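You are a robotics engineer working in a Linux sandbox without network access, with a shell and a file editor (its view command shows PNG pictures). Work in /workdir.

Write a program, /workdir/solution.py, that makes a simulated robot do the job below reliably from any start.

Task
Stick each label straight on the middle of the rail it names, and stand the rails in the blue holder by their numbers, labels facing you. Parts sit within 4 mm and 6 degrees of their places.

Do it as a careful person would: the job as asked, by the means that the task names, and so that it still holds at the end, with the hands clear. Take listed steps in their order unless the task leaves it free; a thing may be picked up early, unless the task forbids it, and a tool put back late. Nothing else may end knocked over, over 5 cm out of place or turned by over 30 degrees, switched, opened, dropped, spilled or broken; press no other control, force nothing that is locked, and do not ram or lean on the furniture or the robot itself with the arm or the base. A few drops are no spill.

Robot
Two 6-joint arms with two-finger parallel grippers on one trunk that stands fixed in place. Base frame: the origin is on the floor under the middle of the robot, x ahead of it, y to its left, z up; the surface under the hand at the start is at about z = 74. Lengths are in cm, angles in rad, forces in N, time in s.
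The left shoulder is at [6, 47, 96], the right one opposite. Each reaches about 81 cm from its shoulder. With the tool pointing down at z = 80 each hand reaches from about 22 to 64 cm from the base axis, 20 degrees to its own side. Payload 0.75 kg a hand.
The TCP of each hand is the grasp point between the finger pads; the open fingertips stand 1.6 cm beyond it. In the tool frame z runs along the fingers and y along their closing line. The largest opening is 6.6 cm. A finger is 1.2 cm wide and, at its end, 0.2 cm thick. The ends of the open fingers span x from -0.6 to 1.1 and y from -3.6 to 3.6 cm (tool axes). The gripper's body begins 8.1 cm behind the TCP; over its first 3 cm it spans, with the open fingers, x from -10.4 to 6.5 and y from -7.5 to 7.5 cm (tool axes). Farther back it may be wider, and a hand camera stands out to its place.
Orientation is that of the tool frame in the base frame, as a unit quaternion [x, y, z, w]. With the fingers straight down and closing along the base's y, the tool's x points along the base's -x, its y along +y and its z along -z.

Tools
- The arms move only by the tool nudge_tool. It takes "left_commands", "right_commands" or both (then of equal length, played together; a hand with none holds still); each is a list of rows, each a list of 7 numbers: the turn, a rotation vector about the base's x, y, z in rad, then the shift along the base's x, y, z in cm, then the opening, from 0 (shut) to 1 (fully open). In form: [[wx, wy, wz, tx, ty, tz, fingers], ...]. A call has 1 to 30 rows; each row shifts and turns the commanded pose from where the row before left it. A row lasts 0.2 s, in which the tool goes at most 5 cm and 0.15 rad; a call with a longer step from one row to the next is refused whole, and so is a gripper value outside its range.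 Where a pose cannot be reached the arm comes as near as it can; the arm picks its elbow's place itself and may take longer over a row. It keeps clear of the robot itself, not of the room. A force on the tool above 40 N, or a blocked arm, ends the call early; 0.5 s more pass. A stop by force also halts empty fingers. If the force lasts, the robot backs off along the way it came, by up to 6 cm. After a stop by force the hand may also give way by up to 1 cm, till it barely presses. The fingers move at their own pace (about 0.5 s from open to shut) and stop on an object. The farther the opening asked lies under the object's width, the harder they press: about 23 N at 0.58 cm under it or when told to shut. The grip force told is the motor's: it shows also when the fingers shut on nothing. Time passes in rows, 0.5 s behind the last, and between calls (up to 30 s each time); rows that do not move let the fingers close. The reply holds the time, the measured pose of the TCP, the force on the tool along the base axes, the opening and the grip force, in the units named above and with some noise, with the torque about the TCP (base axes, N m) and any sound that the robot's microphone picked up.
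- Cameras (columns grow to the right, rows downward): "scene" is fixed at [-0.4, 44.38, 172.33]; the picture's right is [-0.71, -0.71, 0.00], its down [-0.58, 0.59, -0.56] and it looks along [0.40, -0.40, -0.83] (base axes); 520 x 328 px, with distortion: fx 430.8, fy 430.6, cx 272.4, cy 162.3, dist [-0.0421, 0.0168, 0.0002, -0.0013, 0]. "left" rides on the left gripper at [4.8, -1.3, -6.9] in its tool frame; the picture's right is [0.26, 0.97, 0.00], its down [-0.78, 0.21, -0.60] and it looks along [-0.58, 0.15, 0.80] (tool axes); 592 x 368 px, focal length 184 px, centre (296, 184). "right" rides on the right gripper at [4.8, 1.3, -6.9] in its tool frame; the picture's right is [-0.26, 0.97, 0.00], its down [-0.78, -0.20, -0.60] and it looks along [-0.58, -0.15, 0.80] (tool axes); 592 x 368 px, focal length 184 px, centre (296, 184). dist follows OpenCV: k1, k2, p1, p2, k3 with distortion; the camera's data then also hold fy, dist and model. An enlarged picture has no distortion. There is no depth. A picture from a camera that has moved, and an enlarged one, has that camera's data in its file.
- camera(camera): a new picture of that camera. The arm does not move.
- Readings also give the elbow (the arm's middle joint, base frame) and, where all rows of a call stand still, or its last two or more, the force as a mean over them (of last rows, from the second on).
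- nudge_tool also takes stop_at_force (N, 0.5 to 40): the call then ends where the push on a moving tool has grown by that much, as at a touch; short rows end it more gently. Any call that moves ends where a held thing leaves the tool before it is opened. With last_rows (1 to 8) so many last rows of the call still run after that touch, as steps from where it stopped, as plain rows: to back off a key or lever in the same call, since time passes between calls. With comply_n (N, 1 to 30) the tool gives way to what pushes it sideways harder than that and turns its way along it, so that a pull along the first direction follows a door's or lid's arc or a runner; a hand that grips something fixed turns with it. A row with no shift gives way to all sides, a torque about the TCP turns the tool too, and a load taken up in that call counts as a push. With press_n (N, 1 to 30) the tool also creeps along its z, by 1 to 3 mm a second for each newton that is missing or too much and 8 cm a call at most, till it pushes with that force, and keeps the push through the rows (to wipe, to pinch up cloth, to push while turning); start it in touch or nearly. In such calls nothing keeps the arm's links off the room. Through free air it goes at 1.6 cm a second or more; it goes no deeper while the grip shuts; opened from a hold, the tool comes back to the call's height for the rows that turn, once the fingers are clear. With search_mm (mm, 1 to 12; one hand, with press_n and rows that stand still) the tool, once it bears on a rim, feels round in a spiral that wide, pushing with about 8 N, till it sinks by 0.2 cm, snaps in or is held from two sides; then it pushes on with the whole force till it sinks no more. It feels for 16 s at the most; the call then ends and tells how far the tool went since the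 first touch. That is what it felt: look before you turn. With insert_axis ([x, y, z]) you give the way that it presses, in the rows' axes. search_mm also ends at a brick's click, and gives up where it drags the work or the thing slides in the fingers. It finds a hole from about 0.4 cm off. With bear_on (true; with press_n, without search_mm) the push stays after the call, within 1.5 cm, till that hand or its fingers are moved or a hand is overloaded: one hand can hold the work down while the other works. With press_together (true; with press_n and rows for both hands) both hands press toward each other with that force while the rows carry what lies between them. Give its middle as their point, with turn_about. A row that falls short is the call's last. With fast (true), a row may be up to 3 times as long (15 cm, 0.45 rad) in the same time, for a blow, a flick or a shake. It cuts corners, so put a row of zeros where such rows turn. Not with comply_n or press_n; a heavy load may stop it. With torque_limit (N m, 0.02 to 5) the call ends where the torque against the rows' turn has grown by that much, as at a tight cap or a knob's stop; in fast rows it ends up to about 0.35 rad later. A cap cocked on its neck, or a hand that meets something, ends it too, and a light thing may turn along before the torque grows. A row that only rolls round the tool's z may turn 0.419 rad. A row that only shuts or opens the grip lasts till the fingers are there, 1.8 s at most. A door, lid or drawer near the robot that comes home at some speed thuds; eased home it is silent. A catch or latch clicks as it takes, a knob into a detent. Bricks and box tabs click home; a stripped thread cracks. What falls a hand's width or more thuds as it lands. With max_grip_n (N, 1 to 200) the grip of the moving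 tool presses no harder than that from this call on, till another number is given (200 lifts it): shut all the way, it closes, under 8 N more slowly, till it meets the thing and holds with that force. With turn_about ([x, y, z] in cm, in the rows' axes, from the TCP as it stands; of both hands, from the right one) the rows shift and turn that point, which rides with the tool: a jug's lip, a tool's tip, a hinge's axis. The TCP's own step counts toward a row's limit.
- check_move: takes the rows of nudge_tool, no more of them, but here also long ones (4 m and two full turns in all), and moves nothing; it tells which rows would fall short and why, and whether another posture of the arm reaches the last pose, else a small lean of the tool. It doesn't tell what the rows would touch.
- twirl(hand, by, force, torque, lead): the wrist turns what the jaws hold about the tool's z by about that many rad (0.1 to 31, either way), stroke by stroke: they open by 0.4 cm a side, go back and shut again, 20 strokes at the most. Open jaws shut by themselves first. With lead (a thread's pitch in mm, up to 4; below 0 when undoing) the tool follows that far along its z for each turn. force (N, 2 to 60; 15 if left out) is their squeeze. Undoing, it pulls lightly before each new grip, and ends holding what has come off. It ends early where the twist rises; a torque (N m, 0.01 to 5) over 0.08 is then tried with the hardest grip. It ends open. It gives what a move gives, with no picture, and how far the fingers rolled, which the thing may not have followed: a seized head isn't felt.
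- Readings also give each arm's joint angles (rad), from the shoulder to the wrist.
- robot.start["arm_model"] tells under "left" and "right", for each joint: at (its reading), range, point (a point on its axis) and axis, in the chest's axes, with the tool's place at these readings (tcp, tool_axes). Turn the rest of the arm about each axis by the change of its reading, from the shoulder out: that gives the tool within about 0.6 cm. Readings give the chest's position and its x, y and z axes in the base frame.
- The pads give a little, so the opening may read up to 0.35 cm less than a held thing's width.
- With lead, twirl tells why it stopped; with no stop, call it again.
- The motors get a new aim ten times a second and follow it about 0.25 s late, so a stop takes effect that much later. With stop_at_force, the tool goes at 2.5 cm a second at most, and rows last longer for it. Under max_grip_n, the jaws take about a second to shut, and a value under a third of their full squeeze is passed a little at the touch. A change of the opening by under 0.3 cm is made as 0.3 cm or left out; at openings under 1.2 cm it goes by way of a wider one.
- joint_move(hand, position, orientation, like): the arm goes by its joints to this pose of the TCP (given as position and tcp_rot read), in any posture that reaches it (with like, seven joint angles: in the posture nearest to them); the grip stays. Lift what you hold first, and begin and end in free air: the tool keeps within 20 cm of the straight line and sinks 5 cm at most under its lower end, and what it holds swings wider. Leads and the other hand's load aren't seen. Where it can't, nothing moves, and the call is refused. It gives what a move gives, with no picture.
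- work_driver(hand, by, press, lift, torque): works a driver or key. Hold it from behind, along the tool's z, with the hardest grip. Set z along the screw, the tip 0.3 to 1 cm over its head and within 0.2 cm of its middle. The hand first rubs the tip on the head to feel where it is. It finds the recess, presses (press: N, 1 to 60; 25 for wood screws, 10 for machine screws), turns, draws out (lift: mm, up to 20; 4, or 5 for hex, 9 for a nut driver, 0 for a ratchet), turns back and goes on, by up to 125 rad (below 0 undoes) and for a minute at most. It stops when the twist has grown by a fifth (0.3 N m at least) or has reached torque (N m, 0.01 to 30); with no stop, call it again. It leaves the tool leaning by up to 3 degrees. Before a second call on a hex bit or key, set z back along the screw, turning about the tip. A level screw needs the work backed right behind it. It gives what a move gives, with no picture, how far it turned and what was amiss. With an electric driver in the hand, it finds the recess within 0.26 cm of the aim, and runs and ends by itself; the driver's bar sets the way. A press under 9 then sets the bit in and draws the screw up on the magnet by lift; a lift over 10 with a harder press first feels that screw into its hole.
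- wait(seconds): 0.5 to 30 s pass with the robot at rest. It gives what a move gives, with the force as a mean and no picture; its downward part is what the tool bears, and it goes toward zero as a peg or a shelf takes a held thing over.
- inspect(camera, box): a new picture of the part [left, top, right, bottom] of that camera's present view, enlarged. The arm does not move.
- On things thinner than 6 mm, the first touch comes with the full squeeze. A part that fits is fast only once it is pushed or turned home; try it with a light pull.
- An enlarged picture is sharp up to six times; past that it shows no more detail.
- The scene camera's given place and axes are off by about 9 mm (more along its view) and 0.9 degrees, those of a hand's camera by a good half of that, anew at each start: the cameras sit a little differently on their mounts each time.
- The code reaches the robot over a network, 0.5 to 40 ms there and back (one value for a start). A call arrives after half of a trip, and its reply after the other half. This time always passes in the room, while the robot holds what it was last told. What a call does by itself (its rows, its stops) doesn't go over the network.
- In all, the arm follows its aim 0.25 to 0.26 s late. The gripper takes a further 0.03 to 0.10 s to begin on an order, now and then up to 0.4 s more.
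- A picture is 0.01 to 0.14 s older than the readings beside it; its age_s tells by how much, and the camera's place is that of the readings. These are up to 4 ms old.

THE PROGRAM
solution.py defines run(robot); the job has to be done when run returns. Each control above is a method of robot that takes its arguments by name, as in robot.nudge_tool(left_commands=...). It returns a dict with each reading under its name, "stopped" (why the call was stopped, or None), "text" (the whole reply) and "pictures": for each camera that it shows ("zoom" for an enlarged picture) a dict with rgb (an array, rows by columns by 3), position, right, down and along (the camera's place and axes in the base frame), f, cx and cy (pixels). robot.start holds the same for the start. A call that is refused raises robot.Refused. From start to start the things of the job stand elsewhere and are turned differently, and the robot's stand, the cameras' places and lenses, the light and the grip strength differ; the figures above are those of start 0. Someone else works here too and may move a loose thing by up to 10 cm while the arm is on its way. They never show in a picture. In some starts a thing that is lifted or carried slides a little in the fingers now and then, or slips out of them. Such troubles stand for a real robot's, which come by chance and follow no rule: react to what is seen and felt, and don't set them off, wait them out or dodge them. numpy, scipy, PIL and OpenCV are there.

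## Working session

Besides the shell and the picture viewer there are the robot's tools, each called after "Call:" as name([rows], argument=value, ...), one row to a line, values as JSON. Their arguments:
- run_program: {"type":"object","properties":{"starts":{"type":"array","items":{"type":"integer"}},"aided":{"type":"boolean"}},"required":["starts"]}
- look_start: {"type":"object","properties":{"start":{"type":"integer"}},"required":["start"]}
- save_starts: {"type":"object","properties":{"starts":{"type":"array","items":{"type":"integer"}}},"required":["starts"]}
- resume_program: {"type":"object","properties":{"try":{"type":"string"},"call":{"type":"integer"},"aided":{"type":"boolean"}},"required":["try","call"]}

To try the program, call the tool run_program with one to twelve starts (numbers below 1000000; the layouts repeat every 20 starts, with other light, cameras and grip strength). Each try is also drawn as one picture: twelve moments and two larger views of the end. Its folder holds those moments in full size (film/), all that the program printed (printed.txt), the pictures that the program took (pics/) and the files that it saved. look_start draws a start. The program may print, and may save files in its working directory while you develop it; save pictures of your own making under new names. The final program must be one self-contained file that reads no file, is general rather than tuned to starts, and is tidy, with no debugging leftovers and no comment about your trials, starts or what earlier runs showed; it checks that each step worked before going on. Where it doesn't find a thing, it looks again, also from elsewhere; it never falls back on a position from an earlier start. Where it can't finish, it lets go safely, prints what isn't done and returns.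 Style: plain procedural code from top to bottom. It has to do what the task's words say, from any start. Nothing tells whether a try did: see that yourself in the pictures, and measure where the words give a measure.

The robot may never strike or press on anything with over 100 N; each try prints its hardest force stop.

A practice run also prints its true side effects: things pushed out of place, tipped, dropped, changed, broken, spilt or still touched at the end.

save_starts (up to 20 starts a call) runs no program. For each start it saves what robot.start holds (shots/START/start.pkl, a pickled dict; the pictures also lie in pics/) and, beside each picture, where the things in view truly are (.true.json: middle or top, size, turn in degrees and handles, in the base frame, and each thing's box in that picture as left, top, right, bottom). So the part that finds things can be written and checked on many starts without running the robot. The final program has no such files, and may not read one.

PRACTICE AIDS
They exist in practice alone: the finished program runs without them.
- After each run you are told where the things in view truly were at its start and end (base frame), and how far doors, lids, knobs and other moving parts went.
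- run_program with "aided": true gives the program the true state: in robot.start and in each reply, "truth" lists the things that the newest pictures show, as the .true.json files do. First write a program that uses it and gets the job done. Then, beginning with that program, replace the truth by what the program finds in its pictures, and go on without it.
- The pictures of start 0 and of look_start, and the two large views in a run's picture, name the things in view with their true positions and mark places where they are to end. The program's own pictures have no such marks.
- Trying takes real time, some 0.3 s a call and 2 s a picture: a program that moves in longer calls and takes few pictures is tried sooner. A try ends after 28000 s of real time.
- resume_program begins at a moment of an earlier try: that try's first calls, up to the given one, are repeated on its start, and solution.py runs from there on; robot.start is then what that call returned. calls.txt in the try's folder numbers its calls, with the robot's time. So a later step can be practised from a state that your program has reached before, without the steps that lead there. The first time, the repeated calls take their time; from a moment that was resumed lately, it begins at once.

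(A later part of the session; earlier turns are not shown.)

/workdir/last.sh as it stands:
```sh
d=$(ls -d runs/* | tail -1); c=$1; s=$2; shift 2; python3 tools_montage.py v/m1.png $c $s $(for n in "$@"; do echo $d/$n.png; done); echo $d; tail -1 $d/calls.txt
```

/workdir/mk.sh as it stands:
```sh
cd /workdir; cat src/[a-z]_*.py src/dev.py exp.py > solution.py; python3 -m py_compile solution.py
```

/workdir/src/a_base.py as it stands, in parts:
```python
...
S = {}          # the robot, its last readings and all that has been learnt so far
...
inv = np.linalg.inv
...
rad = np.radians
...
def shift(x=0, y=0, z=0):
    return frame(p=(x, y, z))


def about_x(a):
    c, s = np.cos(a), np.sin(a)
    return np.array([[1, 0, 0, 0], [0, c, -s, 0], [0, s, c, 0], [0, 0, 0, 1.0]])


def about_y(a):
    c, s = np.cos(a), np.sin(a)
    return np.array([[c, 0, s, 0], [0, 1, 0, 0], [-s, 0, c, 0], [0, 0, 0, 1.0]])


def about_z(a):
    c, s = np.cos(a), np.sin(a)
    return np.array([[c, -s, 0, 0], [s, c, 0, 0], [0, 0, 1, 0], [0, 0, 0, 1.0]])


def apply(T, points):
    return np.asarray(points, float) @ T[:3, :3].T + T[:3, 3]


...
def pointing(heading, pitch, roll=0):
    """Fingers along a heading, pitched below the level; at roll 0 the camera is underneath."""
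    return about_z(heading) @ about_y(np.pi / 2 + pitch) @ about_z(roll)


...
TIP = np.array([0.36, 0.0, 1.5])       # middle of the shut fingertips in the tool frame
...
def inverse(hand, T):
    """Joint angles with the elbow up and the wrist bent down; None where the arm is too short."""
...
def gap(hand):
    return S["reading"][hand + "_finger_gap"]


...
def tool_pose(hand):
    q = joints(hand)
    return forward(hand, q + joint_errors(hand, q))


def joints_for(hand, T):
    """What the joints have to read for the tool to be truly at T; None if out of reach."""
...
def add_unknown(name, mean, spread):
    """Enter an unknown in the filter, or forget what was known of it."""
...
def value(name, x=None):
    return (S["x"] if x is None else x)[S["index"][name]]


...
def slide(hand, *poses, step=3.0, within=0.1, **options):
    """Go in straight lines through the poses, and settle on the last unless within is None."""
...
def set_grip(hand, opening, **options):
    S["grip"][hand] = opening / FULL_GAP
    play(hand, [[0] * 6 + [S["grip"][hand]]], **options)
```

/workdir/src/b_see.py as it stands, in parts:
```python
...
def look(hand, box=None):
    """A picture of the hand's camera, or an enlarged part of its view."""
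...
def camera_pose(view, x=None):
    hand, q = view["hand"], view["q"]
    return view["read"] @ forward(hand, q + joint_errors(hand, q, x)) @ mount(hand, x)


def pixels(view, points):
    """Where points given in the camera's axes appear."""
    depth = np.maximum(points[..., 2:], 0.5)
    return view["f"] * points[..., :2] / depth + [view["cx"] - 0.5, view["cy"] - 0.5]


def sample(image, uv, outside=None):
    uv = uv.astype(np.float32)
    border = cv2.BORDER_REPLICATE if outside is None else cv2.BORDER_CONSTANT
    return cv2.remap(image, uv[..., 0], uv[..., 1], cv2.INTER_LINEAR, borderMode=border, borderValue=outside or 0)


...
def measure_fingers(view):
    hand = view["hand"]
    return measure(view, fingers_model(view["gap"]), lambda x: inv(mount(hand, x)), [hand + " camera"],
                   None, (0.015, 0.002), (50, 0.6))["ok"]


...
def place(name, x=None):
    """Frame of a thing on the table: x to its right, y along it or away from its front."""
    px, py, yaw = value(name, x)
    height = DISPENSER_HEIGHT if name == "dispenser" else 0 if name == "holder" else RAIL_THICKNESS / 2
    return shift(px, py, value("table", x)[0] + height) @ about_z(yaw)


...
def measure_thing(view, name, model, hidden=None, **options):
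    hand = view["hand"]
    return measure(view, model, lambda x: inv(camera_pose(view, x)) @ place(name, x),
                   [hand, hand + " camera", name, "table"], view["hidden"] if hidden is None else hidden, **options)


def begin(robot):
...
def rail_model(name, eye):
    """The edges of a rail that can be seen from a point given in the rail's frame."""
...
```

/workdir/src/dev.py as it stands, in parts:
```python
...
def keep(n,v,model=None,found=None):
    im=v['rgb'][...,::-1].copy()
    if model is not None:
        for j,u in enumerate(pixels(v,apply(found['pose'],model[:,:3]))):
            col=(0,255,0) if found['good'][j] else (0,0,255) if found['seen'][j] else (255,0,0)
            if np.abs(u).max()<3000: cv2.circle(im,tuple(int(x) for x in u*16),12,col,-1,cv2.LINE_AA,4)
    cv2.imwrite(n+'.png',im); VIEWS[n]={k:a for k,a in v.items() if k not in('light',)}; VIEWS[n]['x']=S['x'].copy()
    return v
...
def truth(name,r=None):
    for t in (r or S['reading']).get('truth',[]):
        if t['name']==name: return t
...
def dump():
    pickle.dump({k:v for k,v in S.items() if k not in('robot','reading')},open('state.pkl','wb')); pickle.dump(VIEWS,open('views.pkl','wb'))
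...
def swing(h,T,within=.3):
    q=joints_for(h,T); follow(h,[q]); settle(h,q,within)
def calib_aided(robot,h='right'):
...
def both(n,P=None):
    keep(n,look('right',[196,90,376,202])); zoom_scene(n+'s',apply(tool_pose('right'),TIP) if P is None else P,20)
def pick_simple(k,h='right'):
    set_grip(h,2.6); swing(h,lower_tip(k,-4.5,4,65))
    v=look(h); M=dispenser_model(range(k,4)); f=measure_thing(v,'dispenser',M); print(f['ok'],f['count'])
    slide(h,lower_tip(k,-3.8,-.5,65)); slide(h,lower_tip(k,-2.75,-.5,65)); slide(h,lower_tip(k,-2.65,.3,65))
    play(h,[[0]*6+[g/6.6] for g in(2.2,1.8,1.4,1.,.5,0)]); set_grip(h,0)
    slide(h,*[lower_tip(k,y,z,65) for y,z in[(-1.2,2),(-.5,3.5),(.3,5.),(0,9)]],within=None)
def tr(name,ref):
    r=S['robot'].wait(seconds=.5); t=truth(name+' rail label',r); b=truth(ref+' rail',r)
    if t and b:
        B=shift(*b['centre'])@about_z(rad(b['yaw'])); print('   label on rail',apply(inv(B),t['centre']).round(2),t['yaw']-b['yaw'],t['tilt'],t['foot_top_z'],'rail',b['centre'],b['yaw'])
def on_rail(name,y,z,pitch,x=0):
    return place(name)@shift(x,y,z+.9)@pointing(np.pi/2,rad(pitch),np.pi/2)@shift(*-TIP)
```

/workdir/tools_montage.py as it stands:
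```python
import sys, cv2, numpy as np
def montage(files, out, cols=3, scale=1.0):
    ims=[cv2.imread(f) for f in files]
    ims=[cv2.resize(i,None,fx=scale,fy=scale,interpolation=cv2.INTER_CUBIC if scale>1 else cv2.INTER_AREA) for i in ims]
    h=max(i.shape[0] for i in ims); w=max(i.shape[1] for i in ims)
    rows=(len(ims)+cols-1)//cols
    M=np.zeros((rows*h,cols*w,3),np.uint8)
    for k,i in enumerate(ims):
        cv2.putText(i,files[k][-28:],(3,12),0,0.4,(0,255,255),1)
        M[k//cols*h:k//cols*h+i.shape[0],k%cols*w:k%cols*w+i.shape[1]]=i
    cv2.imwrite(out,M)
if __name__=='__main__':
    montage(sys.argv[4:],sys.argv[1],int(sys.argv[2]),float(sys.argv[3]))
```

View /workdir/v/m1.png

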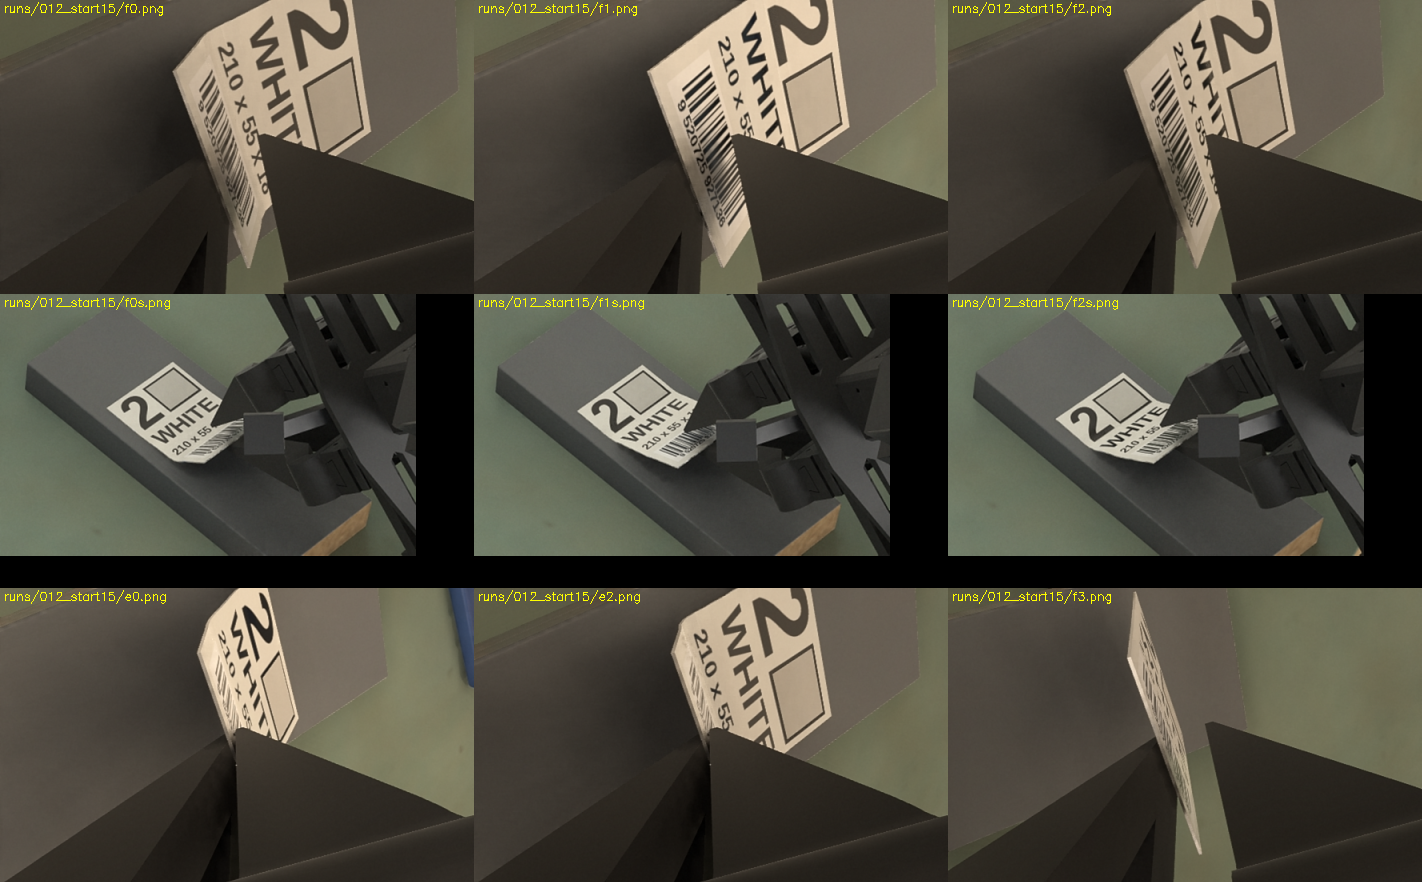

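```bash
cd /workdir; sed -n 40,84p runs/012_start15/calls.txt | tr '\n' ';'
cat >> src/dev.py <<'EOF'
def rear(name,y,z,pitch,g,x=0):
    return place(name)@shift(x,y,z+.9)@pointing(np.pi/2,rad(pitch),np.pi/2)@shift(*-(TIP-[0,g/2,0]))
def at(name='grey',lab='white',h='right'):
    g=gap(h); B=inv(place(name))@tool_pose(h)
    print('rear',apply(B,TIP-[0,g/2,0]).round(2)-[0,0,.9],'front',apply(B,TIP+[0,g/2,0]).round(2)-[0,0,.9],S['reading'][h+'_ft_force'],g,S['reading']['stopped'] or ''); tr(lab,name)
EOF
cat > exp.py <<'EOF'
def run(robot):
    begin(robot); h='right'
    try:
        calib_aided(robot); pick_simple(0)
        t=truth('grey rail',robot.start); add_unknown('grey',[*t['centre'][:2],rad(t['yaw']-180)],[1,1,.05])
        for k,T in enumerate((on_rail('grey',-6,12,60),on_rail('grey',-.3,6,50))):
            swing(h,T); v=look(h); M=rail_model('grey',apply(inv(place('grey')),camera_pose(v)[:3,3])); f=measure_thing(v,'grey',M)
        slide(h,on_rail('grey',-.28,4.4,50))
        slide(h,on_rail('grey',-.5,3.3,50),on_rail('grey',-1.0,2.3,50)); at()
        slide(h,on_rail('grey',-1.3,1.6,50),on_rail('grey',-1.6,1.0,50),within=None); at()
        both('e0')
        for k,(g,p,z) in enumerate(((.8,60,1.),(1.6,72,.9),(2.4,85,.8),(2.4,100,.7))):
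            S['grip'][h]=g/6.6; slide(h,rear('grey',-1.6,z,p,g),within=None); at(); both(f'f{k}')
        slide(h,rear('grey',-1.6,.2,100,2.4),within=None); at(); both('g0')
        for k,g in enumerate((3.2,4,5)):
            set_grip(h,g); at(); both(f'g{k+1}')
        slide(h,shift(z=4)@tool_pose(h),within=None); at(); both('h',place('grey')[:3,3])
    finally: dump()
EOF
bash mk.sh
```

```text
40 43.5 s wait;41 44.2 s nudge_tool;42 45.2 s wait;43 45.9 s nudge_tool;44 46.9 s wait;45 46.9 s inspect;46 47.7 s nudge_tool;47 48.7 s wait;48 49.4 s nudge_tool;49 50.4 s wait;50 51.1 s nudge_tool;51 52.1 s wait;52 52.1 s inspect;53 52.9 s nudge_tool;54 53.9 s wait;55 54.6 s nudge_tool;56 55.6 s wait;57 56.3 s nudge_tool;58 57.3 s wait;59 57.3 s inspect;60 58.1 s nudge_tool;61 59.1 s wait;62 59.9 s nudge_tool;63 60.9 s wait;64 61.6 s nudge_tool;65 62.6 s wait;66 62.6 s inspect;67 63.6 s nudge_tool;68 63.6 s inspect;69 63.6 s camera;70 63.6 s inspect;71 64.7 s wait;72 65.4 s nudge_tool;73 65.4 s inspect;74 65.4 s inspect;75 66.4 s wait;76 67.2 s nudge_tool;77 67.2 s inspect;78 67.2 s inspect;79 68.2 s wait;80 69.1 s nudge_tool;81 69.1 s inspect;82 69.2 s inspect;83 70.2 s wait;
```

Call:
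run_program(starts=[15], aided=true)

```text
start 15: the program crashed; ended at 51 s after 55 calls; force stops 0; side effects: lb label white is still touched; picture: runs/013_start15/film.png
truly, at the start (base frame, cm): walnut rail middle [38.2, 10.9, 74.9], turned -69.0 degrees; walnut rail label middle [53.5, -46.1, 81.6], turned -85.0 degrees; white rail middle [52.8, 35.5, 74.9], turned -64.0 degrees; white rail label middle [52.4, -34.1, 81.6], turned -85.0 degrees; oak rail middle [46.0, 22.5, 74.9], turned -88.0 degrees; oak rail label middle [54.0, -52.0, 81.6], turned -85.0 degrees; grey rail middle [35.9, -14.4, 74.9], turned 74.0 degrees; grey rail label middle [52.9, -40.1, 81.6], turned -85.0 degrees; part label dispenser middle [57.3, -42.7, 77.7], turned -85.0 degrees; spare band roll middle [40.0, -98.5, 75.1], turned -90.0 degrees
truly, at the end (base frame, cm): walnut rail middle [38.2, 10.9, 74.9], turned -69.0 degrees; walnut rail label middle [53.4, -46.1, 81.5], turned -85.0 degrees; white rail middle [52.8, 35.5, 74.9], turned -64.0 degrees; white rail label middle [36.7, -14.6, 76.6], turned -105.0 degrees; oak rail middle [46.0, 22.5, 74.9], turned -88.0 degrees; oak rail label middle [54.0, -52.0, 81.5], turned -85.0 degrees; grey rail middle [35.9, -14.5, 74.9], turned 75.0 degrees; grey rail label middle [52.9, -40.1, 81.5], turned -85.0 degrees; part label dispenser middle [57.3, -42.7, 77.7], turned -85.0 degrees; labelling leaflet middle [73.0, 2.5, 87.3], turned -94.0 degrees
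fingers True [ 0.309  0.244  0.403 -0.004  0.001  0.007]
True 424 1.0 [ 0.211  0.183  0.054 -1.275  0.109 -3.804  0.011  0.001] [-0.133 -0.149 -0.013] [74.004]
fingers True [ 0.311  0.247  0.404 -0.004  0.001  0.007]
True 396 0.98 [ 0.217  0.296 -0.074 -1.41   0.706 -4.219  0.022  0.009] [-0.42  -0.282 -0.005] [74.01]
True 301 0.99 [ 0.193  0.238  0.051 -1.384  0.677 -4.477  0.024  0.008] [-0.429 -0.28  -0.003] [73.989]
True 303 0.99 [ 0.186  0.201  0.127 -1.391  0.552 -4.612  0.033  0.003] [-0.387 -0.281  0.   ] [73.968]
True 231
rear [-0.1  -0.98  2.28] front [-0.1  -0.98  2.28] [2.1, 4.7, -4.2] 0.0 
   label on rail [ 0.06 -0.92  2.4 ] -180.0 27 [75.8, 78.8] rail [35.9, -14.4, 74.9] 74.0
rear [-0.04 -1.52  1.3 ] front [-0.04 -1.52  1.3 ] [-0.9, -0.4, 2.7] 0.0 
   label on rail [ 0.07 -0.6   1.9 ] -180.0 6 [75.8, 77.8] rail [35.8, -14.4, 74.9] 74.0
rear [ 0.21 -1.87  0.41] front [ 0.2  -1.17  0.81] [-0.8, 0.4, -4.0] 0.81 
   label on rail [ 0.16 -0.58  1.5 ] -180.0 0 [75.8, 77.1] rail [35.8, -14.6, 74.9] 75.0
rear [ 0.04 -1.51  0.74] front [0.05 0.01 1.23] [-0.4, -0.6, -3.9] 1.6 
   label on rail [ 0.11 -0.8   1.7 ] -180.0 0 [75.8, 77.5] rail [35.9, -14.5, 74.9] 75.0
Traceback (most recent call last):
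  File "solution.py", line 589, in run
    S['grip'][h]=g/6.6; slide(h,rear('grey',-1.6,z,p,g),within=None); at(); both(f'f{k}')
                        ~~~~~^^^^^^^^^^^^^^^^^^^^^^^^^^^^^^^^^^^^^^^
  File "solution.py", line 265, in slide
    raise Trouble(f"the {hand} arm can't reach")
<run_path>.Trouble: the right arm can't reach
```

```bash
cd /workdir; cat > off.py <<'EOF'
import glob,sys,pickle
exec(''.join(open(f).read() for f in sorted(glob.glob('/workdir/src/[a-z]_*.py'))+['/workdir/src/dev.py']))
def load(run):
    S.clear(); S.update(pickle.load(open(f'/workdir/runs/{run}/state.pkl','rb')))
    return pickle.load(open(f'/workdir/runs/{run}/views.pkl','rb'))
EOF
python3 -c "
from off import *
load('013_start15')
print(value('grey'))
for p in (50,60,72,85,100): print(p,inverse('right',rear('grey',-1.6,.8,p,2.4)))
for hd in (-60,-30,0,30,60,90,120):
  print(hd,[inverse('right',shift(36,-14,77)@pointing(rad(hd),rad(p),np.pi/2)).round(2) for p in (50,100)])
"; bash last.sh 3 0.8 e0 f0 f1 e0s f0s f1s
```

```text
[ 35.698 -14.662  -1.854]
50 [ 1.16   0.579  1.923 -1.021  0.845 -2.483]
60 [ 1.081  0.539  1.903 -0.796  0.754 -2.74 ]
72 [ 0.98   0.524  1.854 -0.463  0.72  -3.106]
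85 [ 0.872  0.547  1.775 -0.113  0.787  2.804]
100 [0.759 0.622 1.654 0.184 0.963 2.5  ]
-60 [array([ 1.08,  0.86,  1.39, -0.59,  1.35, -2.32]), array([ 0.76,  0.6 ,  1.73,  0.24,  0.78, -3.08])]
-30 [array([ 1.12,  0.71,  1.72, -0.87,  0.99, -2.47]), array([0.76, 0.65, 1.64, 0.21, 0.92, 2.72])]
0 [array([ 1.09,  0.58,  2.01, -1.31,  0.63, -2.48]), array([0.78, 0.69, 1.56, 0.14, 1.02, 2.27])]
30 [array([ 0.95,  0.5 ,  2.19, -2.21,  0.34, -2.14]), array([0.81, 0.71, 1.51, 0.06, 1.09, 1.83])]
60 [array([ 0.75,  0.5 ,  2.21,  2.46,  0.31, -1.15]), array([ 0.85,  0.71,  1.51, -0.04,  1.09,  1.39])]
90 [array([ 0.59,  0.56,  2.05,  1.43,  0.57, -0.68]), array([ 0.88,  0.69,  1.55, -0.13,  1.04,  0.96])]
120 [array([ 0.54,  0.68,  1.78,  0.93,  0.93, -0.66]), array([ 0.91,  0.65,  1.62, -0.2 ,  0.94,  0.51])]
runs/013_start15
55 51.1 s inspect
```

View /workdir/v/m1.png

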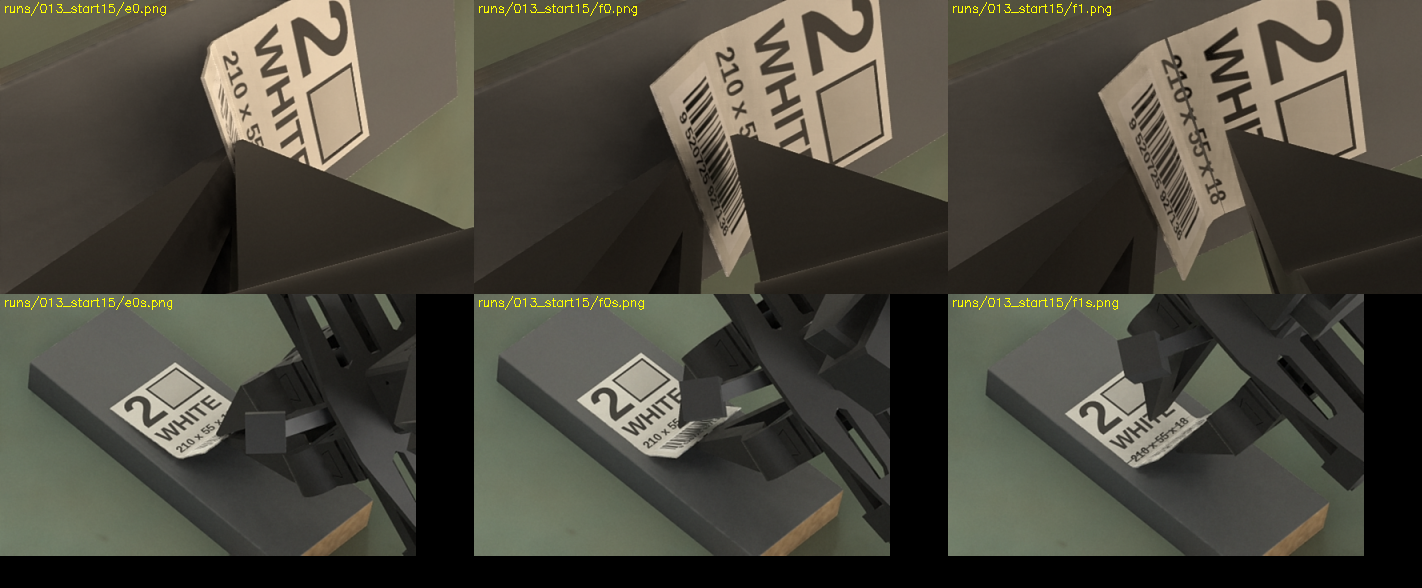

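```bash
cd /workdir; cat > exp.py <<'EOF'
def run(robot):
    begin(robot); h='right'
    r=robot.inspect(camera='scene',box=[150,0,330,175]); keep('leaf',r['pictures']['zoom'])
EOF
bash mk.sh; ls v | head -80
```

```text
m1.png
m2.png
mean_left.png
mean_right.png
```

Call:
run_program(starts=[0], aided=true)

```text
start 0: the program ran to its end; ended at 0 s after 1 calls; force stops 0; side effects: none; picture: runs/014_start0/film.png
truly, at the start (base frame, cm): walnut rail middle [40.4, 14.3, 74.9], turned -94.0 degrees; walnut rail label middle [30.7, -40.0, 81.6], turned -115.0 degrees; white rail middle [49.1, 38.4, 74.9], turned -83.0 degrees; white rail label middle [35.8, -29.1, 81.6], turned -115.0 degrees; oak rail middle [37.3, 25.0, 74.9], turned -81.0 degrees; oak rail label middle [28.2, -45.5, 81.6], turned -115.0 degrees; grey rail middle [33.8, -11.0, 74.9], turned -5.0 degrees; grey rail label middle [33.2, -34.6, 81.6], turned -115.0 degrees; labelling leaflet middle [67.5, -6.7, 87.3], turned -85.0 degrees; part label dispenser middle [35.8, -39.0, 77.7], turned -115.0 degrees
truly, at the end (base frame, cm): walnut rail middle [40.4, 14.3, 74.9], turned -94.0 degrees; walnut rail label middle [30.7, -40.0, 81.6], turned -115.0 degrees; white rail middle [49.1, 38.4, 74.9], turned -83.0 degrees; white rail label middle [35.8, -29.1, 81.6], turned -115.0 degrees; oak rail middle [37.3, 25.0, 74.9], turned -81.0 degrees; oak rail label middle [28.2, -45.5, 81.6], turned -115.0 degrees; grey rail middle [33.8, -11.0, 74.9], turned -5.0 degrees; grey rail label middle [33.2, -34.6, 81.6], turned -115.0 degrees; labelling leaflet middle [67.5, -6.7, 87.3], turned -85.0 degrees; part label dispenser middle [35.8, -39.0, 77.7], turned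 -115.0 degrees
```

View /workdir/runs/014_start0/leaf.png

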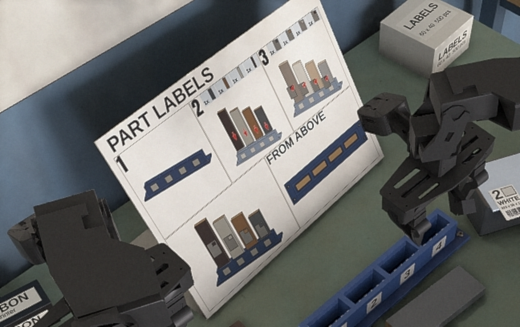

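```bash
cd /workdir; python3 -c "
import json,glob,numpy as np
for s in range(20):
    T={}
    for f in glob.glob(f'shots/{s}/pics/*.true.json'):
        d=json.load(open(f)); d=d if isinstance(d,list) else d.get('things',d)
        for t in d: T[t['name']]=t
    out=[]
    for n in ('grey rail','walnut rail','oak rail','white rail','part label dispenser','labelling leaflet'):
        t=T.get(n)
        out.append(n[:4]+(' (%5.1f,%5.1f) %4d'%(t['centre'][0],t['centre'][1],t['yaw']) if t else ' -'*10))
    print('%2d'%s,' '.join(out))
"
```

```text
 0 grey ( 33.8,-11.0)   -5 waln ( 40.4, 14.3)  -94 oak  ( 37.3, 25.0)  -81 whit ( 49.1, 38.4)  -83 part ( 35.8,-39.0) -115 labe ( 67.5, -6.7)  -85
 1 grey ( 26.2,-26.7)   -3 waln ( 38.5, -2.7)  -75 oak  ( 32.8,  8.7)  -95 whit ( 42.3, 23.5)   79 part ( 30.1,-52.9) -116 labe ( 67.6,-30.3)  -98
 2 grey ( 29.0,-24.1)  -93 waln ( 41.0, -0.6)   93 oak  ( 36.8,  8.1)  -89 whit ( 43.7, 20.8) -125 part - - - - - - - - - - labe - - - - - - - - - -
 3 grey ( 36.5,-17.1)   59 waln ( 43.4, -1.5)  -97 oak  ( 38.2,  8.6)  -89 whit ( 51.2, 17.5)  -88 part ( 38.3,-41.9)  -67 labe - - - - - - - - - -
 4 grey ( 25.9,-14.2) -102 waln ( 30.3,  8.8)  -97 oak  ( 31.5, 18.7)  -83 whit ( 34.3, 30.4) -111 part ( 35.3,-47.9)  -96 labe ( 66.7,-17.1)  -91
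 5 grey ( 26.9,-15.7)  -60 waln ( 29.4,  9.4)  -88 oak  ( 23.7, 17.0)  -91 whit ( 42.6, 31.5) -116 part - - - - - - - - - - labe ( 65.6,-10.5)  -80
 6 grey ( 29.2, -8.7)  -91 waln ( 36.2,  4.8)  -90 oak  ( 37.9, 14.4)  -82 whit ( 36.4, 28.5)  -61 part - - - - - - - - - - labe - - - - - - - - - -
 7 grey ( 32.5,-22.0)   27 waln ( 42.7, -1.4)  -82 oak  ( 43.0,  7.5)  -90 whit ( 39.6, 23.9)    5 part - - - - - - - - - - labe - - - - - - - - - -
 8 grey ( 29.9,-17.4)  168 waln ( 42.6,  8.3)  -90 oak  ( 39.8, 15.9)  -88 whit ( 45.6, 32.9)   18 part - - - - - - - - - - labe - - - - - - - - - -
 9 grey ( 27.6,-31.6)  -37 waln ( 35.6, -5.7)  -87 oak  ( 31.7,  4.2)  -79 whit ( 47.4, 16.5)  110 part ( 31.7,-57.3) -107 labe ( 69.0,-22.5)  -94
10 grey ( 27.4,-16.7)  104 waln ( 33.3,  7.4)  -88 oak  ( 25.0, 15.9)  -90 whit ( 43.6, 34.0)   35 part ( 34.5,-46.0) -103 labe ( 63.3,-12.8) -102
11 grey ( 27.2,-31.7)  -27 waln ( 32.2, -9.0)  -81 oak  ( 34.2,  1.4) -100 whit ( 43.7, 18.5)  -44 part ( 32.8,-54.5)  -56 labe ( 69.2,-27.3)  -87
12 grey ( 26.6, -9.1)  176 waln ( 32.8,  8.7)  -90 oak  ( 40.4, 16.7)  -93 whit ( 33.0, 30.7) -104 part - - - - - - - - - - labe ( 70.6, -9.2) -107
13 grey ( 39.1, -6.4)  -85 waln ( 45.9,  2.1)  -90 oak  ( 34.2, 14.2)   77 whit ( 57.2, 26.5) -118 part - - - - - - - - - - labe - - - - - - - - - -
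14 grey ( 39.6, -8.6) -134 waln ( 44.1,  8.3)  -80 oak  ( 43.0, 17.5)  -90 whit ( 42.2, 33.6)  -24 part - - - - - - - - - - labe - - - - - - - - - -
15 grey ( 35.9,-14.4)   74 waln ( 38.2, 10.9)  -69 oak  ( 46.0, 22.5)  -88 whit ( 52.8, 35.5)  -64 part ( 57.3,-42.7)  -85 labe - - - - - - - - - -
16 grey ( 34.7,-19.8)  -96 waln ( 58.4, 13.7)  -86 oak  ( 33.9, 13.0)  -98 whit ( 37.7, 34.9)  -89 part - - - - - - - - - - labe - - - - - - - - - -
17 grey ( 34.4,-21.7)    1 waln ( 44.0, -0.3)  -93 oak  ( 37.7,  7.9)  -87 whit ( 48.3, 25.1)   67 part - - - - - - - - - - labe ( 68.9,-11.1)  -88
18 grey ( 31.3,-24.4)  103 waln ( 36.2, -4.8)  113 oak  ( 37.7,  7.8)  -89 whit ( 47.0, 19.1)  -73 part ( 48.2,-53.6)  -97 labe ( 71.3,-15.7)  -99
19 grey ( 34.2,-15.5) -130 waln ( 42.5, -0.7)  -94 oak  ( 38.1, 10.3)  -79 whit ( 45.5, 21.4)  103 part - - - - - - - - - - labe - - - - - - - - - -
```

```bash
cd /workdir; cat >> src/dev.py <<'EOF'
def prep(robot,k=0,flip=0):
    h='right'; calib_aided(robot); pick_simple(k)
    t=truth('grey rail',robot.start); add_unknown('grey',[*t['centre'][:2],rad(t['yaw']+flip)],[1,1,.05])
    for k,T in enumerate((on_rail('grey',-6,12,60),on_rail('grey',-.3,6,50))):
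        swing(h,T); v=look(h); M=rail_model('grey',apply(inv(place('grey')),camera_pose(v)[:3,3])); f=measure_thing(v,'grey',M)
    slide(h,on_rail('grey',-.28,4.4,50))
    slide(h,on_rail('grey',-.5,3.3,50),on_rail('grey',-1.0,2.3,50)); at()
    slide(h,on_rail('grey',-1.3,1.6,50),on_rail('grey',-1.8,.9,50),within=None); at()
EOF
cat > exp.py <<'EOF'
def run(robot):
    begin(robot); h='right'
    try:
        prep(robot)
        both('e0')
        for k,(g,p,y,z) in enumerate(((.8,55,-1.9,.6),(1.6,70,-2.0,.4),(2.4,85,-2.1,.35),(2.4,100,-2.1,.5),(2.4,100,-2.1,.1))):
            S['grip'][h]=g/6.6; slide(h,rear('grey',y,z,p,g),within=None); at(); both(f'f{k}')
        for k,g in enumerate((3.2,4,5)):
            set_grip(h,g); at(); both(f'g{k+1}')
        slide(h,shift(z=4)@tool_pose(h),within=None); at(); both('h',place('grey')[:3,3])
    finally: dump()
EOF
bash mk.sh
```

```text
(no output)
```

Call:
run_program(starts=[17], aided=true)

```text
start 17: the program ran to its end; ended at 61 s after 81 calls; force stops 0; side effects: none; picture: runs/015_start17/film.png
truly, at the start (base frame, cm): walnut rail middle [44.0, -0.3, 74.9], turned -93.0 degrees; walnut rail label middle [43.3, -61.5, 81.6], turned -107.0 degrees; white rail middle [48.3, 25.1, 74.9], turned 67.0 degrees; white rail label middle [46.9, -50.1, 81.6], turned -107.0 degrees; oak rail middle [37.7, 7.9, 74.9], turned -87.0 degrees; oak rail label middle [41.6, -67.3, 81.6], turned -107.0 degrees; grey rail middle [34.4, -21.7, 74.9], turned 1.0 degrees; grey rail label middle [45.1, -55.8, 81.6], turned -107.0 degrees; labelling leaflet middle [68.9, -11.1, 87.3], turned -88.0 degrees
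truly, at the end (base frame, cm): walnut rail middle [44.0, -0.3, 74.9], turned -93.0 degrees; walnut rail label middle [43.3, -61.5, 81.6], turned -107.0 degrees; white rail middle [48.3, 25.1, 74.9], turned 67.0 degrees; white rail label middle [34.6, -20.0, 75.8], turned 2.0 degrees; oak rail middle [37.7, 7.9, 74.9], turned -87.0 degrees; oak rail label middle [41.6, -67.3, 81.6], turned -107.0 degrees; grey rail middle [34.7, -20.5, 74.9], turned 1.0 degrees; grey rail label middle [45.1, -55.8, 81.6], turned -107.0 degrees; labelling leaflet middle [68.9, -11.1, 87.3], turned -88.0 degrees; part label dispenser middle [48.2, -59.9, 77.7], turned -107.0 degrees
fingers True [ 0.027 -0.062  0.714  0.     0.001 -0.003]
True 402 0.96 [-0.271  0.308  0.12   1.837 -0.627  0.786  0.01   0.002] [0.064 0.358 0.006] [74.026]
fingers True [ 0.018 -0.056  0.712  0.001  0.002 -0.003]
True 390 0.95 [-0.353  0.528 -0.276  2.175 -0.443  0.647  0.124  0.063] [0.152 0.45  0.006] [74.022]
True 299 0.97 [-0.366  0.498 -0.21   2.205 -0.447  0.562  0.119  0.06 ] [0.135 0.472 0.006] [74.013]
True 281 0.98 [-0.374  0.486 -0.177  2.21  -0.522  0.516  0.112  0.04 ] [0.165 0.468 0.007] [74.005]
True 256
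rear [ 0.   -1.03  2.32] front [ 0.   -1.01  2.34] [1.9, 0.5, -0.2] 0.03 
   label on rail [-0.18  1.    2.4 ] 0.0 28 [75.8, 78.9] rail [34.4, -21.7, 74.9] 1.0
rear [ 0.03 -1.8   0.78] front [ 0.03 -1.78  0.8 ] [1.1, 0.6, 4.0] 0.03 
   label on rail [-0.09  0.8   1.7 ] 0.0 0 [75.8, 77.4] rail [34.4, -22.1, 74.9] 1.0
rear [-0.18 -2.04  0.29] front [-0.18 -1.34  0.78] [-0.7, -0.5, -4.6] 0.86 
   label on rail [-0.1  0.6  1.5] 1.0 3 [75.8, 77.0] rail [34.2, -21.9, 74.9] 0.0
rear [-0.   -2.14  0.25] front [ 0.   -0.67  0.79] [-0.4, 0.2, -4.9] 1.56 
   label on rail [-0.08  0.7   1.5 ] 0.0 0 [75.8, 77.1] rail [34.5, -21.9, 74.9] 2.0
rear [-0.02 -2.09  0.48] front [-0.03  0.26  0.69] [-4.3, -3.7, 0.5] 2.36 
   label on rail [-0.18  0.71  1.6 ] 0.0 0 [75.8, 77.2] rail [34.4, -21.8, 74.9] 2.0
rear [-0.   -2.25  0.5 ] front [-0.01  0.07  0.08] [-3.7, -4.6, 1.6] 2.36 
   label on rail [-0.07  0.8   1.7 ] 0.0 0 [75.8, 77.3] rail [34.4, -21.8, 74.9] 2.0
rear [ 0.06 -2.2   0.31] front [ 0.05  0.06 -0.11] [-3.7, -3.4, 8.4] 2.3 
   label on rail [-0.08  0.7   1.6 ] 0.0 0 [75.8, 77.2] rail [34.4, -21.6, 74.9] 2.0
rear [ 0.18 -2.64  0.41] front [ 0.16  0.4  -0.15] [-2.7, -3.9, 14.1] 3.09 
   label on rail [-0.09  0.4   0.9 ] 0.0 0 [75.8, 75.9] rail [34.5, -21.3, 74.9] 2.0
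rear [ 0.28 -3.07  0.55] front [ 0.27  0.73 -0.14] [-3.2, -4.4, 14.6] 3.87 
   label on rail [-0.09  0.5   0.9 ] 1.0 0 [75.8, 75.9] rail [34.6, -21.0, 74.9] 1.0
rear [ 0.38 -3.55  0.7 ] front [ 0.37  1.21 -0.15] [-3.3, -3.8, 15.7] 4.84 
   label on rail [-0.09  0.5   0.9 ] 1.0 0 [75.8, 75.9] rail [34.7, -20.5, 74.9] 1.0
rear [ 0.2  -3.45  4.12] front [0.19 1.44 3.21] [0.8, 0.7, -3.9] 4.98 
   label on rail [-0.09  0.5   0.9 ] 1.0 0 [75.8, 75.9] rail [34.7, -20.5, 74.9] 1.0
```

```bash
cd /workdir; bash last.sh 4 0.7 f0 f1 f2 f3 f0s f1s f2s f3s f4 g1 g3 h f4s g1s g3s hs
```

```text
runs/015_start17
81 60.5 s inspect
```

View /workdir/v/m1.png

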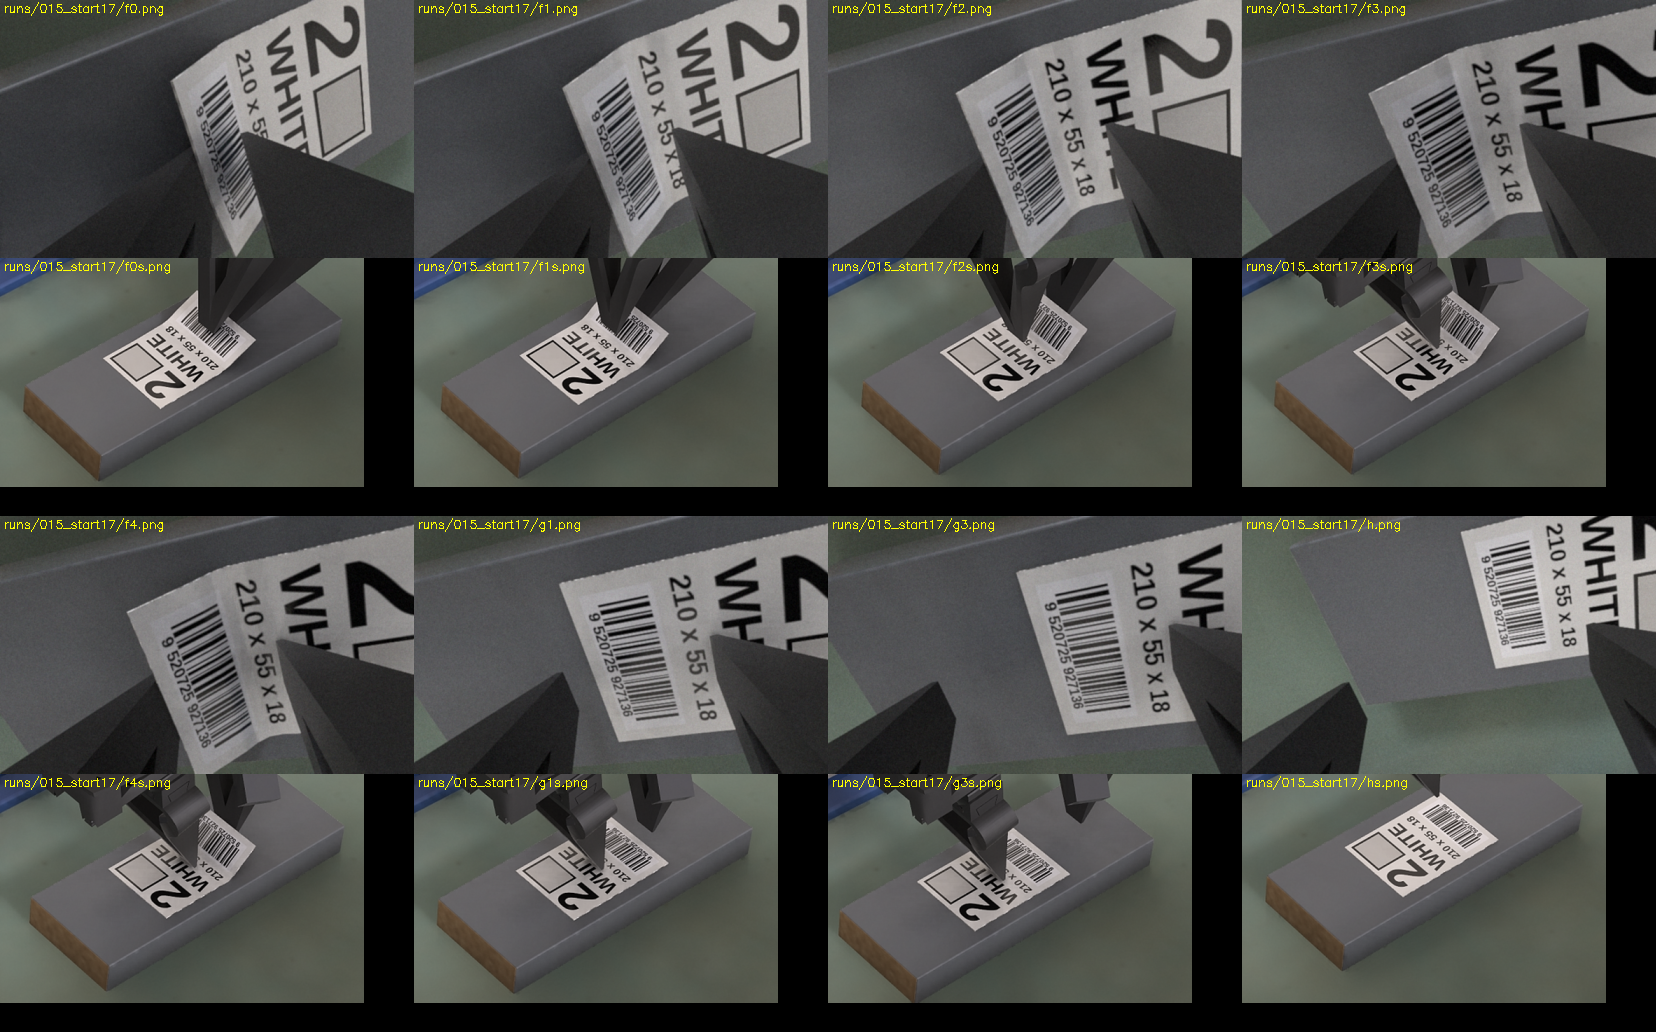

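```bash
cd /workdir; cat > exp.py <<'EOF'
def grid(v,B,n):
    im=v['rgb'][...,::-1].copy(); im=np.clip(im*1.8,0,255).astype(np.uint8); im=cv2.resize(im,None,fx=2,fy=2); C=inv(camera_pose(v))
    for a in range(-24,25,2):
        for b in range(-24,25,2):
            p=apply(C@B,[a,b,0])
            if p[2]<2: continue
            u=pixels(v,p)*2+.5; u=tuple(int(x) for x in u)
            cv2.circle(im,u,3 if a%10==0 and b%10==0 else 1,(0,255,255) if a==0 or b==0 else (0,0,255),-1)
    cv2.imwrite(n+'.png',im)
def run(robot):
    begin(robot); h='right'
    try:
        calib_aided(robot)
        swing('right',shift(30,-30,105)@pointing(rad(60),rad(70),0))
        set_grip('left',6.6); print(measure_fingers(look('left',[148,92,444,276])))
        swing('left',shift(33,22,105)@pointing(rad(-90),rad(40),np.pi*0))
        for k,(ro,g) in enumerate(((0,6.6),(90,6.6),(90,0),(0,0))):
            set_grip('right',g)
            swing('right',shift(33,-6,90)@pointing(rad(0),rad(90),rad(ro)))
            v=look('left'); keep(f'g{k}',v); T=tool_pose('right')
            grid(v,T@(about_x(np.pi/2) if ro==0 else about_y(np.pi/2)),f'gg{k}')
        swing('right',shift(30,-30,105)@pointing(rad(60),rad(70),0))
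        for k,(p,hd,pt) in enumerate((((34,-25,92),170,75),((34,-5,92),170,80),((28,-60,95),90,70),((30,-40,92),150,70))):
            T=shift(*p)@pointing(rad(hd),rad(pt),np.pi)
            if joints_for(h,T) is None: T=T@about_z(np.pi)
            swing(h,T); keep(f'p{k}',look(h))
    finally: dump()
EOF
bash mk.sh
```

```text
(no output)
```

Call:
run_program(starts=[17], aided=true)

```text
start 17: the program ran to its end; ended at 57 s after 50 calls; force stops 0; side effects: none; picture: runs/016_start17/film.png
truly, at the start (base frame, cm): walnut rail middle [44.0, -0.3, 74.9], turned -93.0 degrees; walnut rail label middle [43.3, -61.5, 81.6], turned -107.0 degrees; white rail middle [48.3, 25.1, 74.9], turned 67.0 degrees; white rail label middle [46.9, -50.1, 81.6], turned -107.0 degrees; oak rail middle [37.7, 7.9, 74.9], turned -87.0 degrees; oak rail label middle [41.6, -67.3, 81.6], turned -107.0 degrees; grey rail middle [34.4, -21.7, 74.9], turned 1.0 degrees; grey rail label middle [45.1, -55.8, 81.6], turned -107.0 degrees; labelling leaflet middle [68.9, -11.1, 87.3], turned -88.0 degrees
truly, at the end (base frame, cm): walnut rail middle [44.0, -0.3, 74.9], turned -93.0 degrees; white rail middle [48.3, 25.1, 74.9], turned 67.0 degrees; white rail label middle [46.9, -50.1, 81.6], turned -107.0 degrees; oak rail middle [37.7, 7.9, 74.9], turned -87.0 degrees; oak rail label middle [41.6, -67.3, 81.6], turned -107.0 degrees; grey rail middle [34.4, -21.7, 74.9], turned 1.0 degrees; grey rail label middle [45.1, -55.8, 81.6], turned -107.0 degrees; part label dispenser middle [48.2, -59.9, 77.7], turned -107.0 degrees
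fingers True [ 0.028 -0.063  0.714  0.     0.001 -0.003]
True 401 0.96 [-0.246  0.313  0.129  1.738 -0.692  0.843  0.01   0.002] [0.069 0.316 0.006] [74.028]
fingers True [ 0.02  -0.056  0.712  0.001  0.001 -0.003]
True 391 0.95 [-0.304  0.491 -0.191  2.053 -0.506  0.841  0.108  0.051] [0.127 0.425 0.004] [74.025]
True 298 0.97 [-0.315  0.457 -0.126  2.084 -0.521  0.748  0.109  0.044] [0.126 0.443 0.005] [74.013]
True 280 0.97 [-0.318  0.43  -0.074  2.087 -0.585  0.722  0.113  0.019] [0.138 0.441 0.005] [74.003]
True
```

```bash
cd /workdir; bash last.sh 2 0.7 gg0 gg1 gg2 gg3
```

```text
runs/016_start17
50 56.8 s camera
```

View /workdir/v/m1.png

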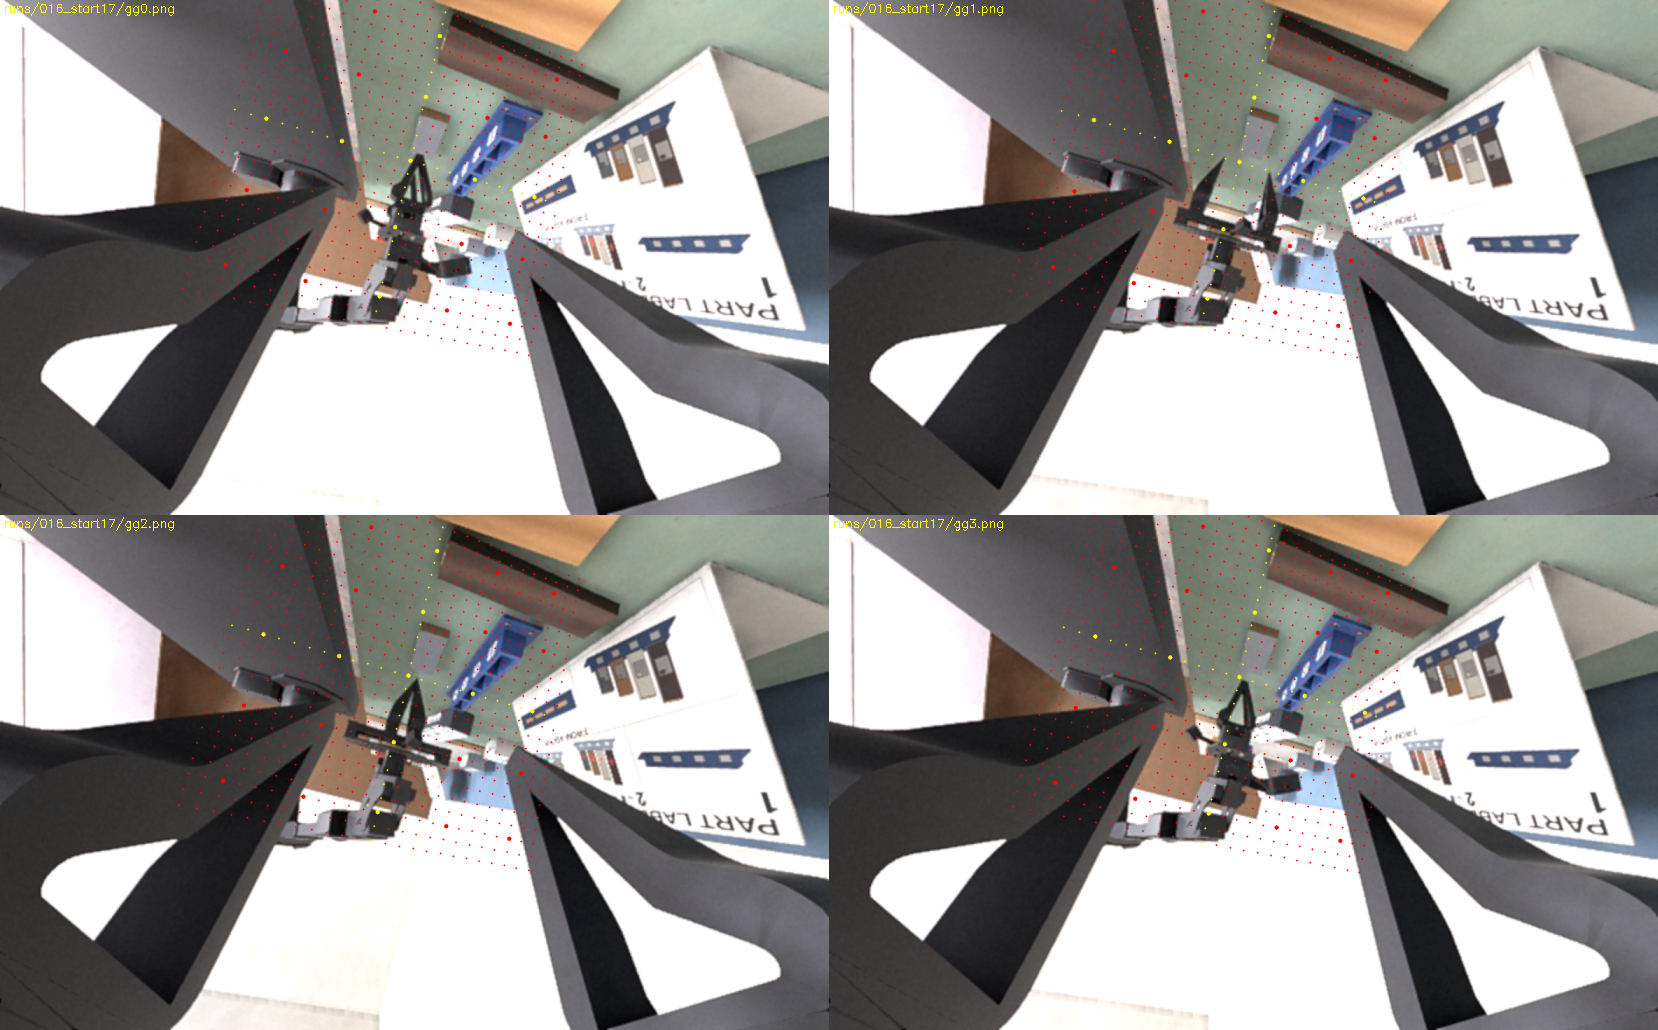

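```bash
cd /workdir; cat > an10.py <<'EOF'
from off import *
V=load('016_start17')
ims=[]
for k,ro in enumerate((0,90,90,0)):
    v=V[f'g{k}']; T=shift(33,-6,90)@pointing(0,rad(90),rad(ro)); C=inv(camera_pose(v))
    a,z=np.meshgrid(np.arange(-14,14,1/14),np.arange(-26,4,1/14))
    P=np.stack([a,0*a,z] if ro==0 else [0*a,a,z],-1)
    im=sample(v['rgb'],pixels(v,apply(C@T,P)))[...,::-1]; im=np.clip(255*(im/255.)**.5,0,255).astype(np.uint8).copy()
    for i in range(-14,14,2):
        for j in range(-26,4,2): cv2.circle(im,((i+14)*14,(j+26)*14),3 if i%10==0 and j%10==0 else 1,(0,255,255) if i==0 or j==0 else (0,0,255),-1)
    ims.append(im)
cv2.imwrite('v/m2.png',np.hstack(ims))
EOF
python3 an10.py; bash last.sh 2 1 p0 p1 p2 p3
```

```text
runs/016_start17
50 56.8 s camera
```

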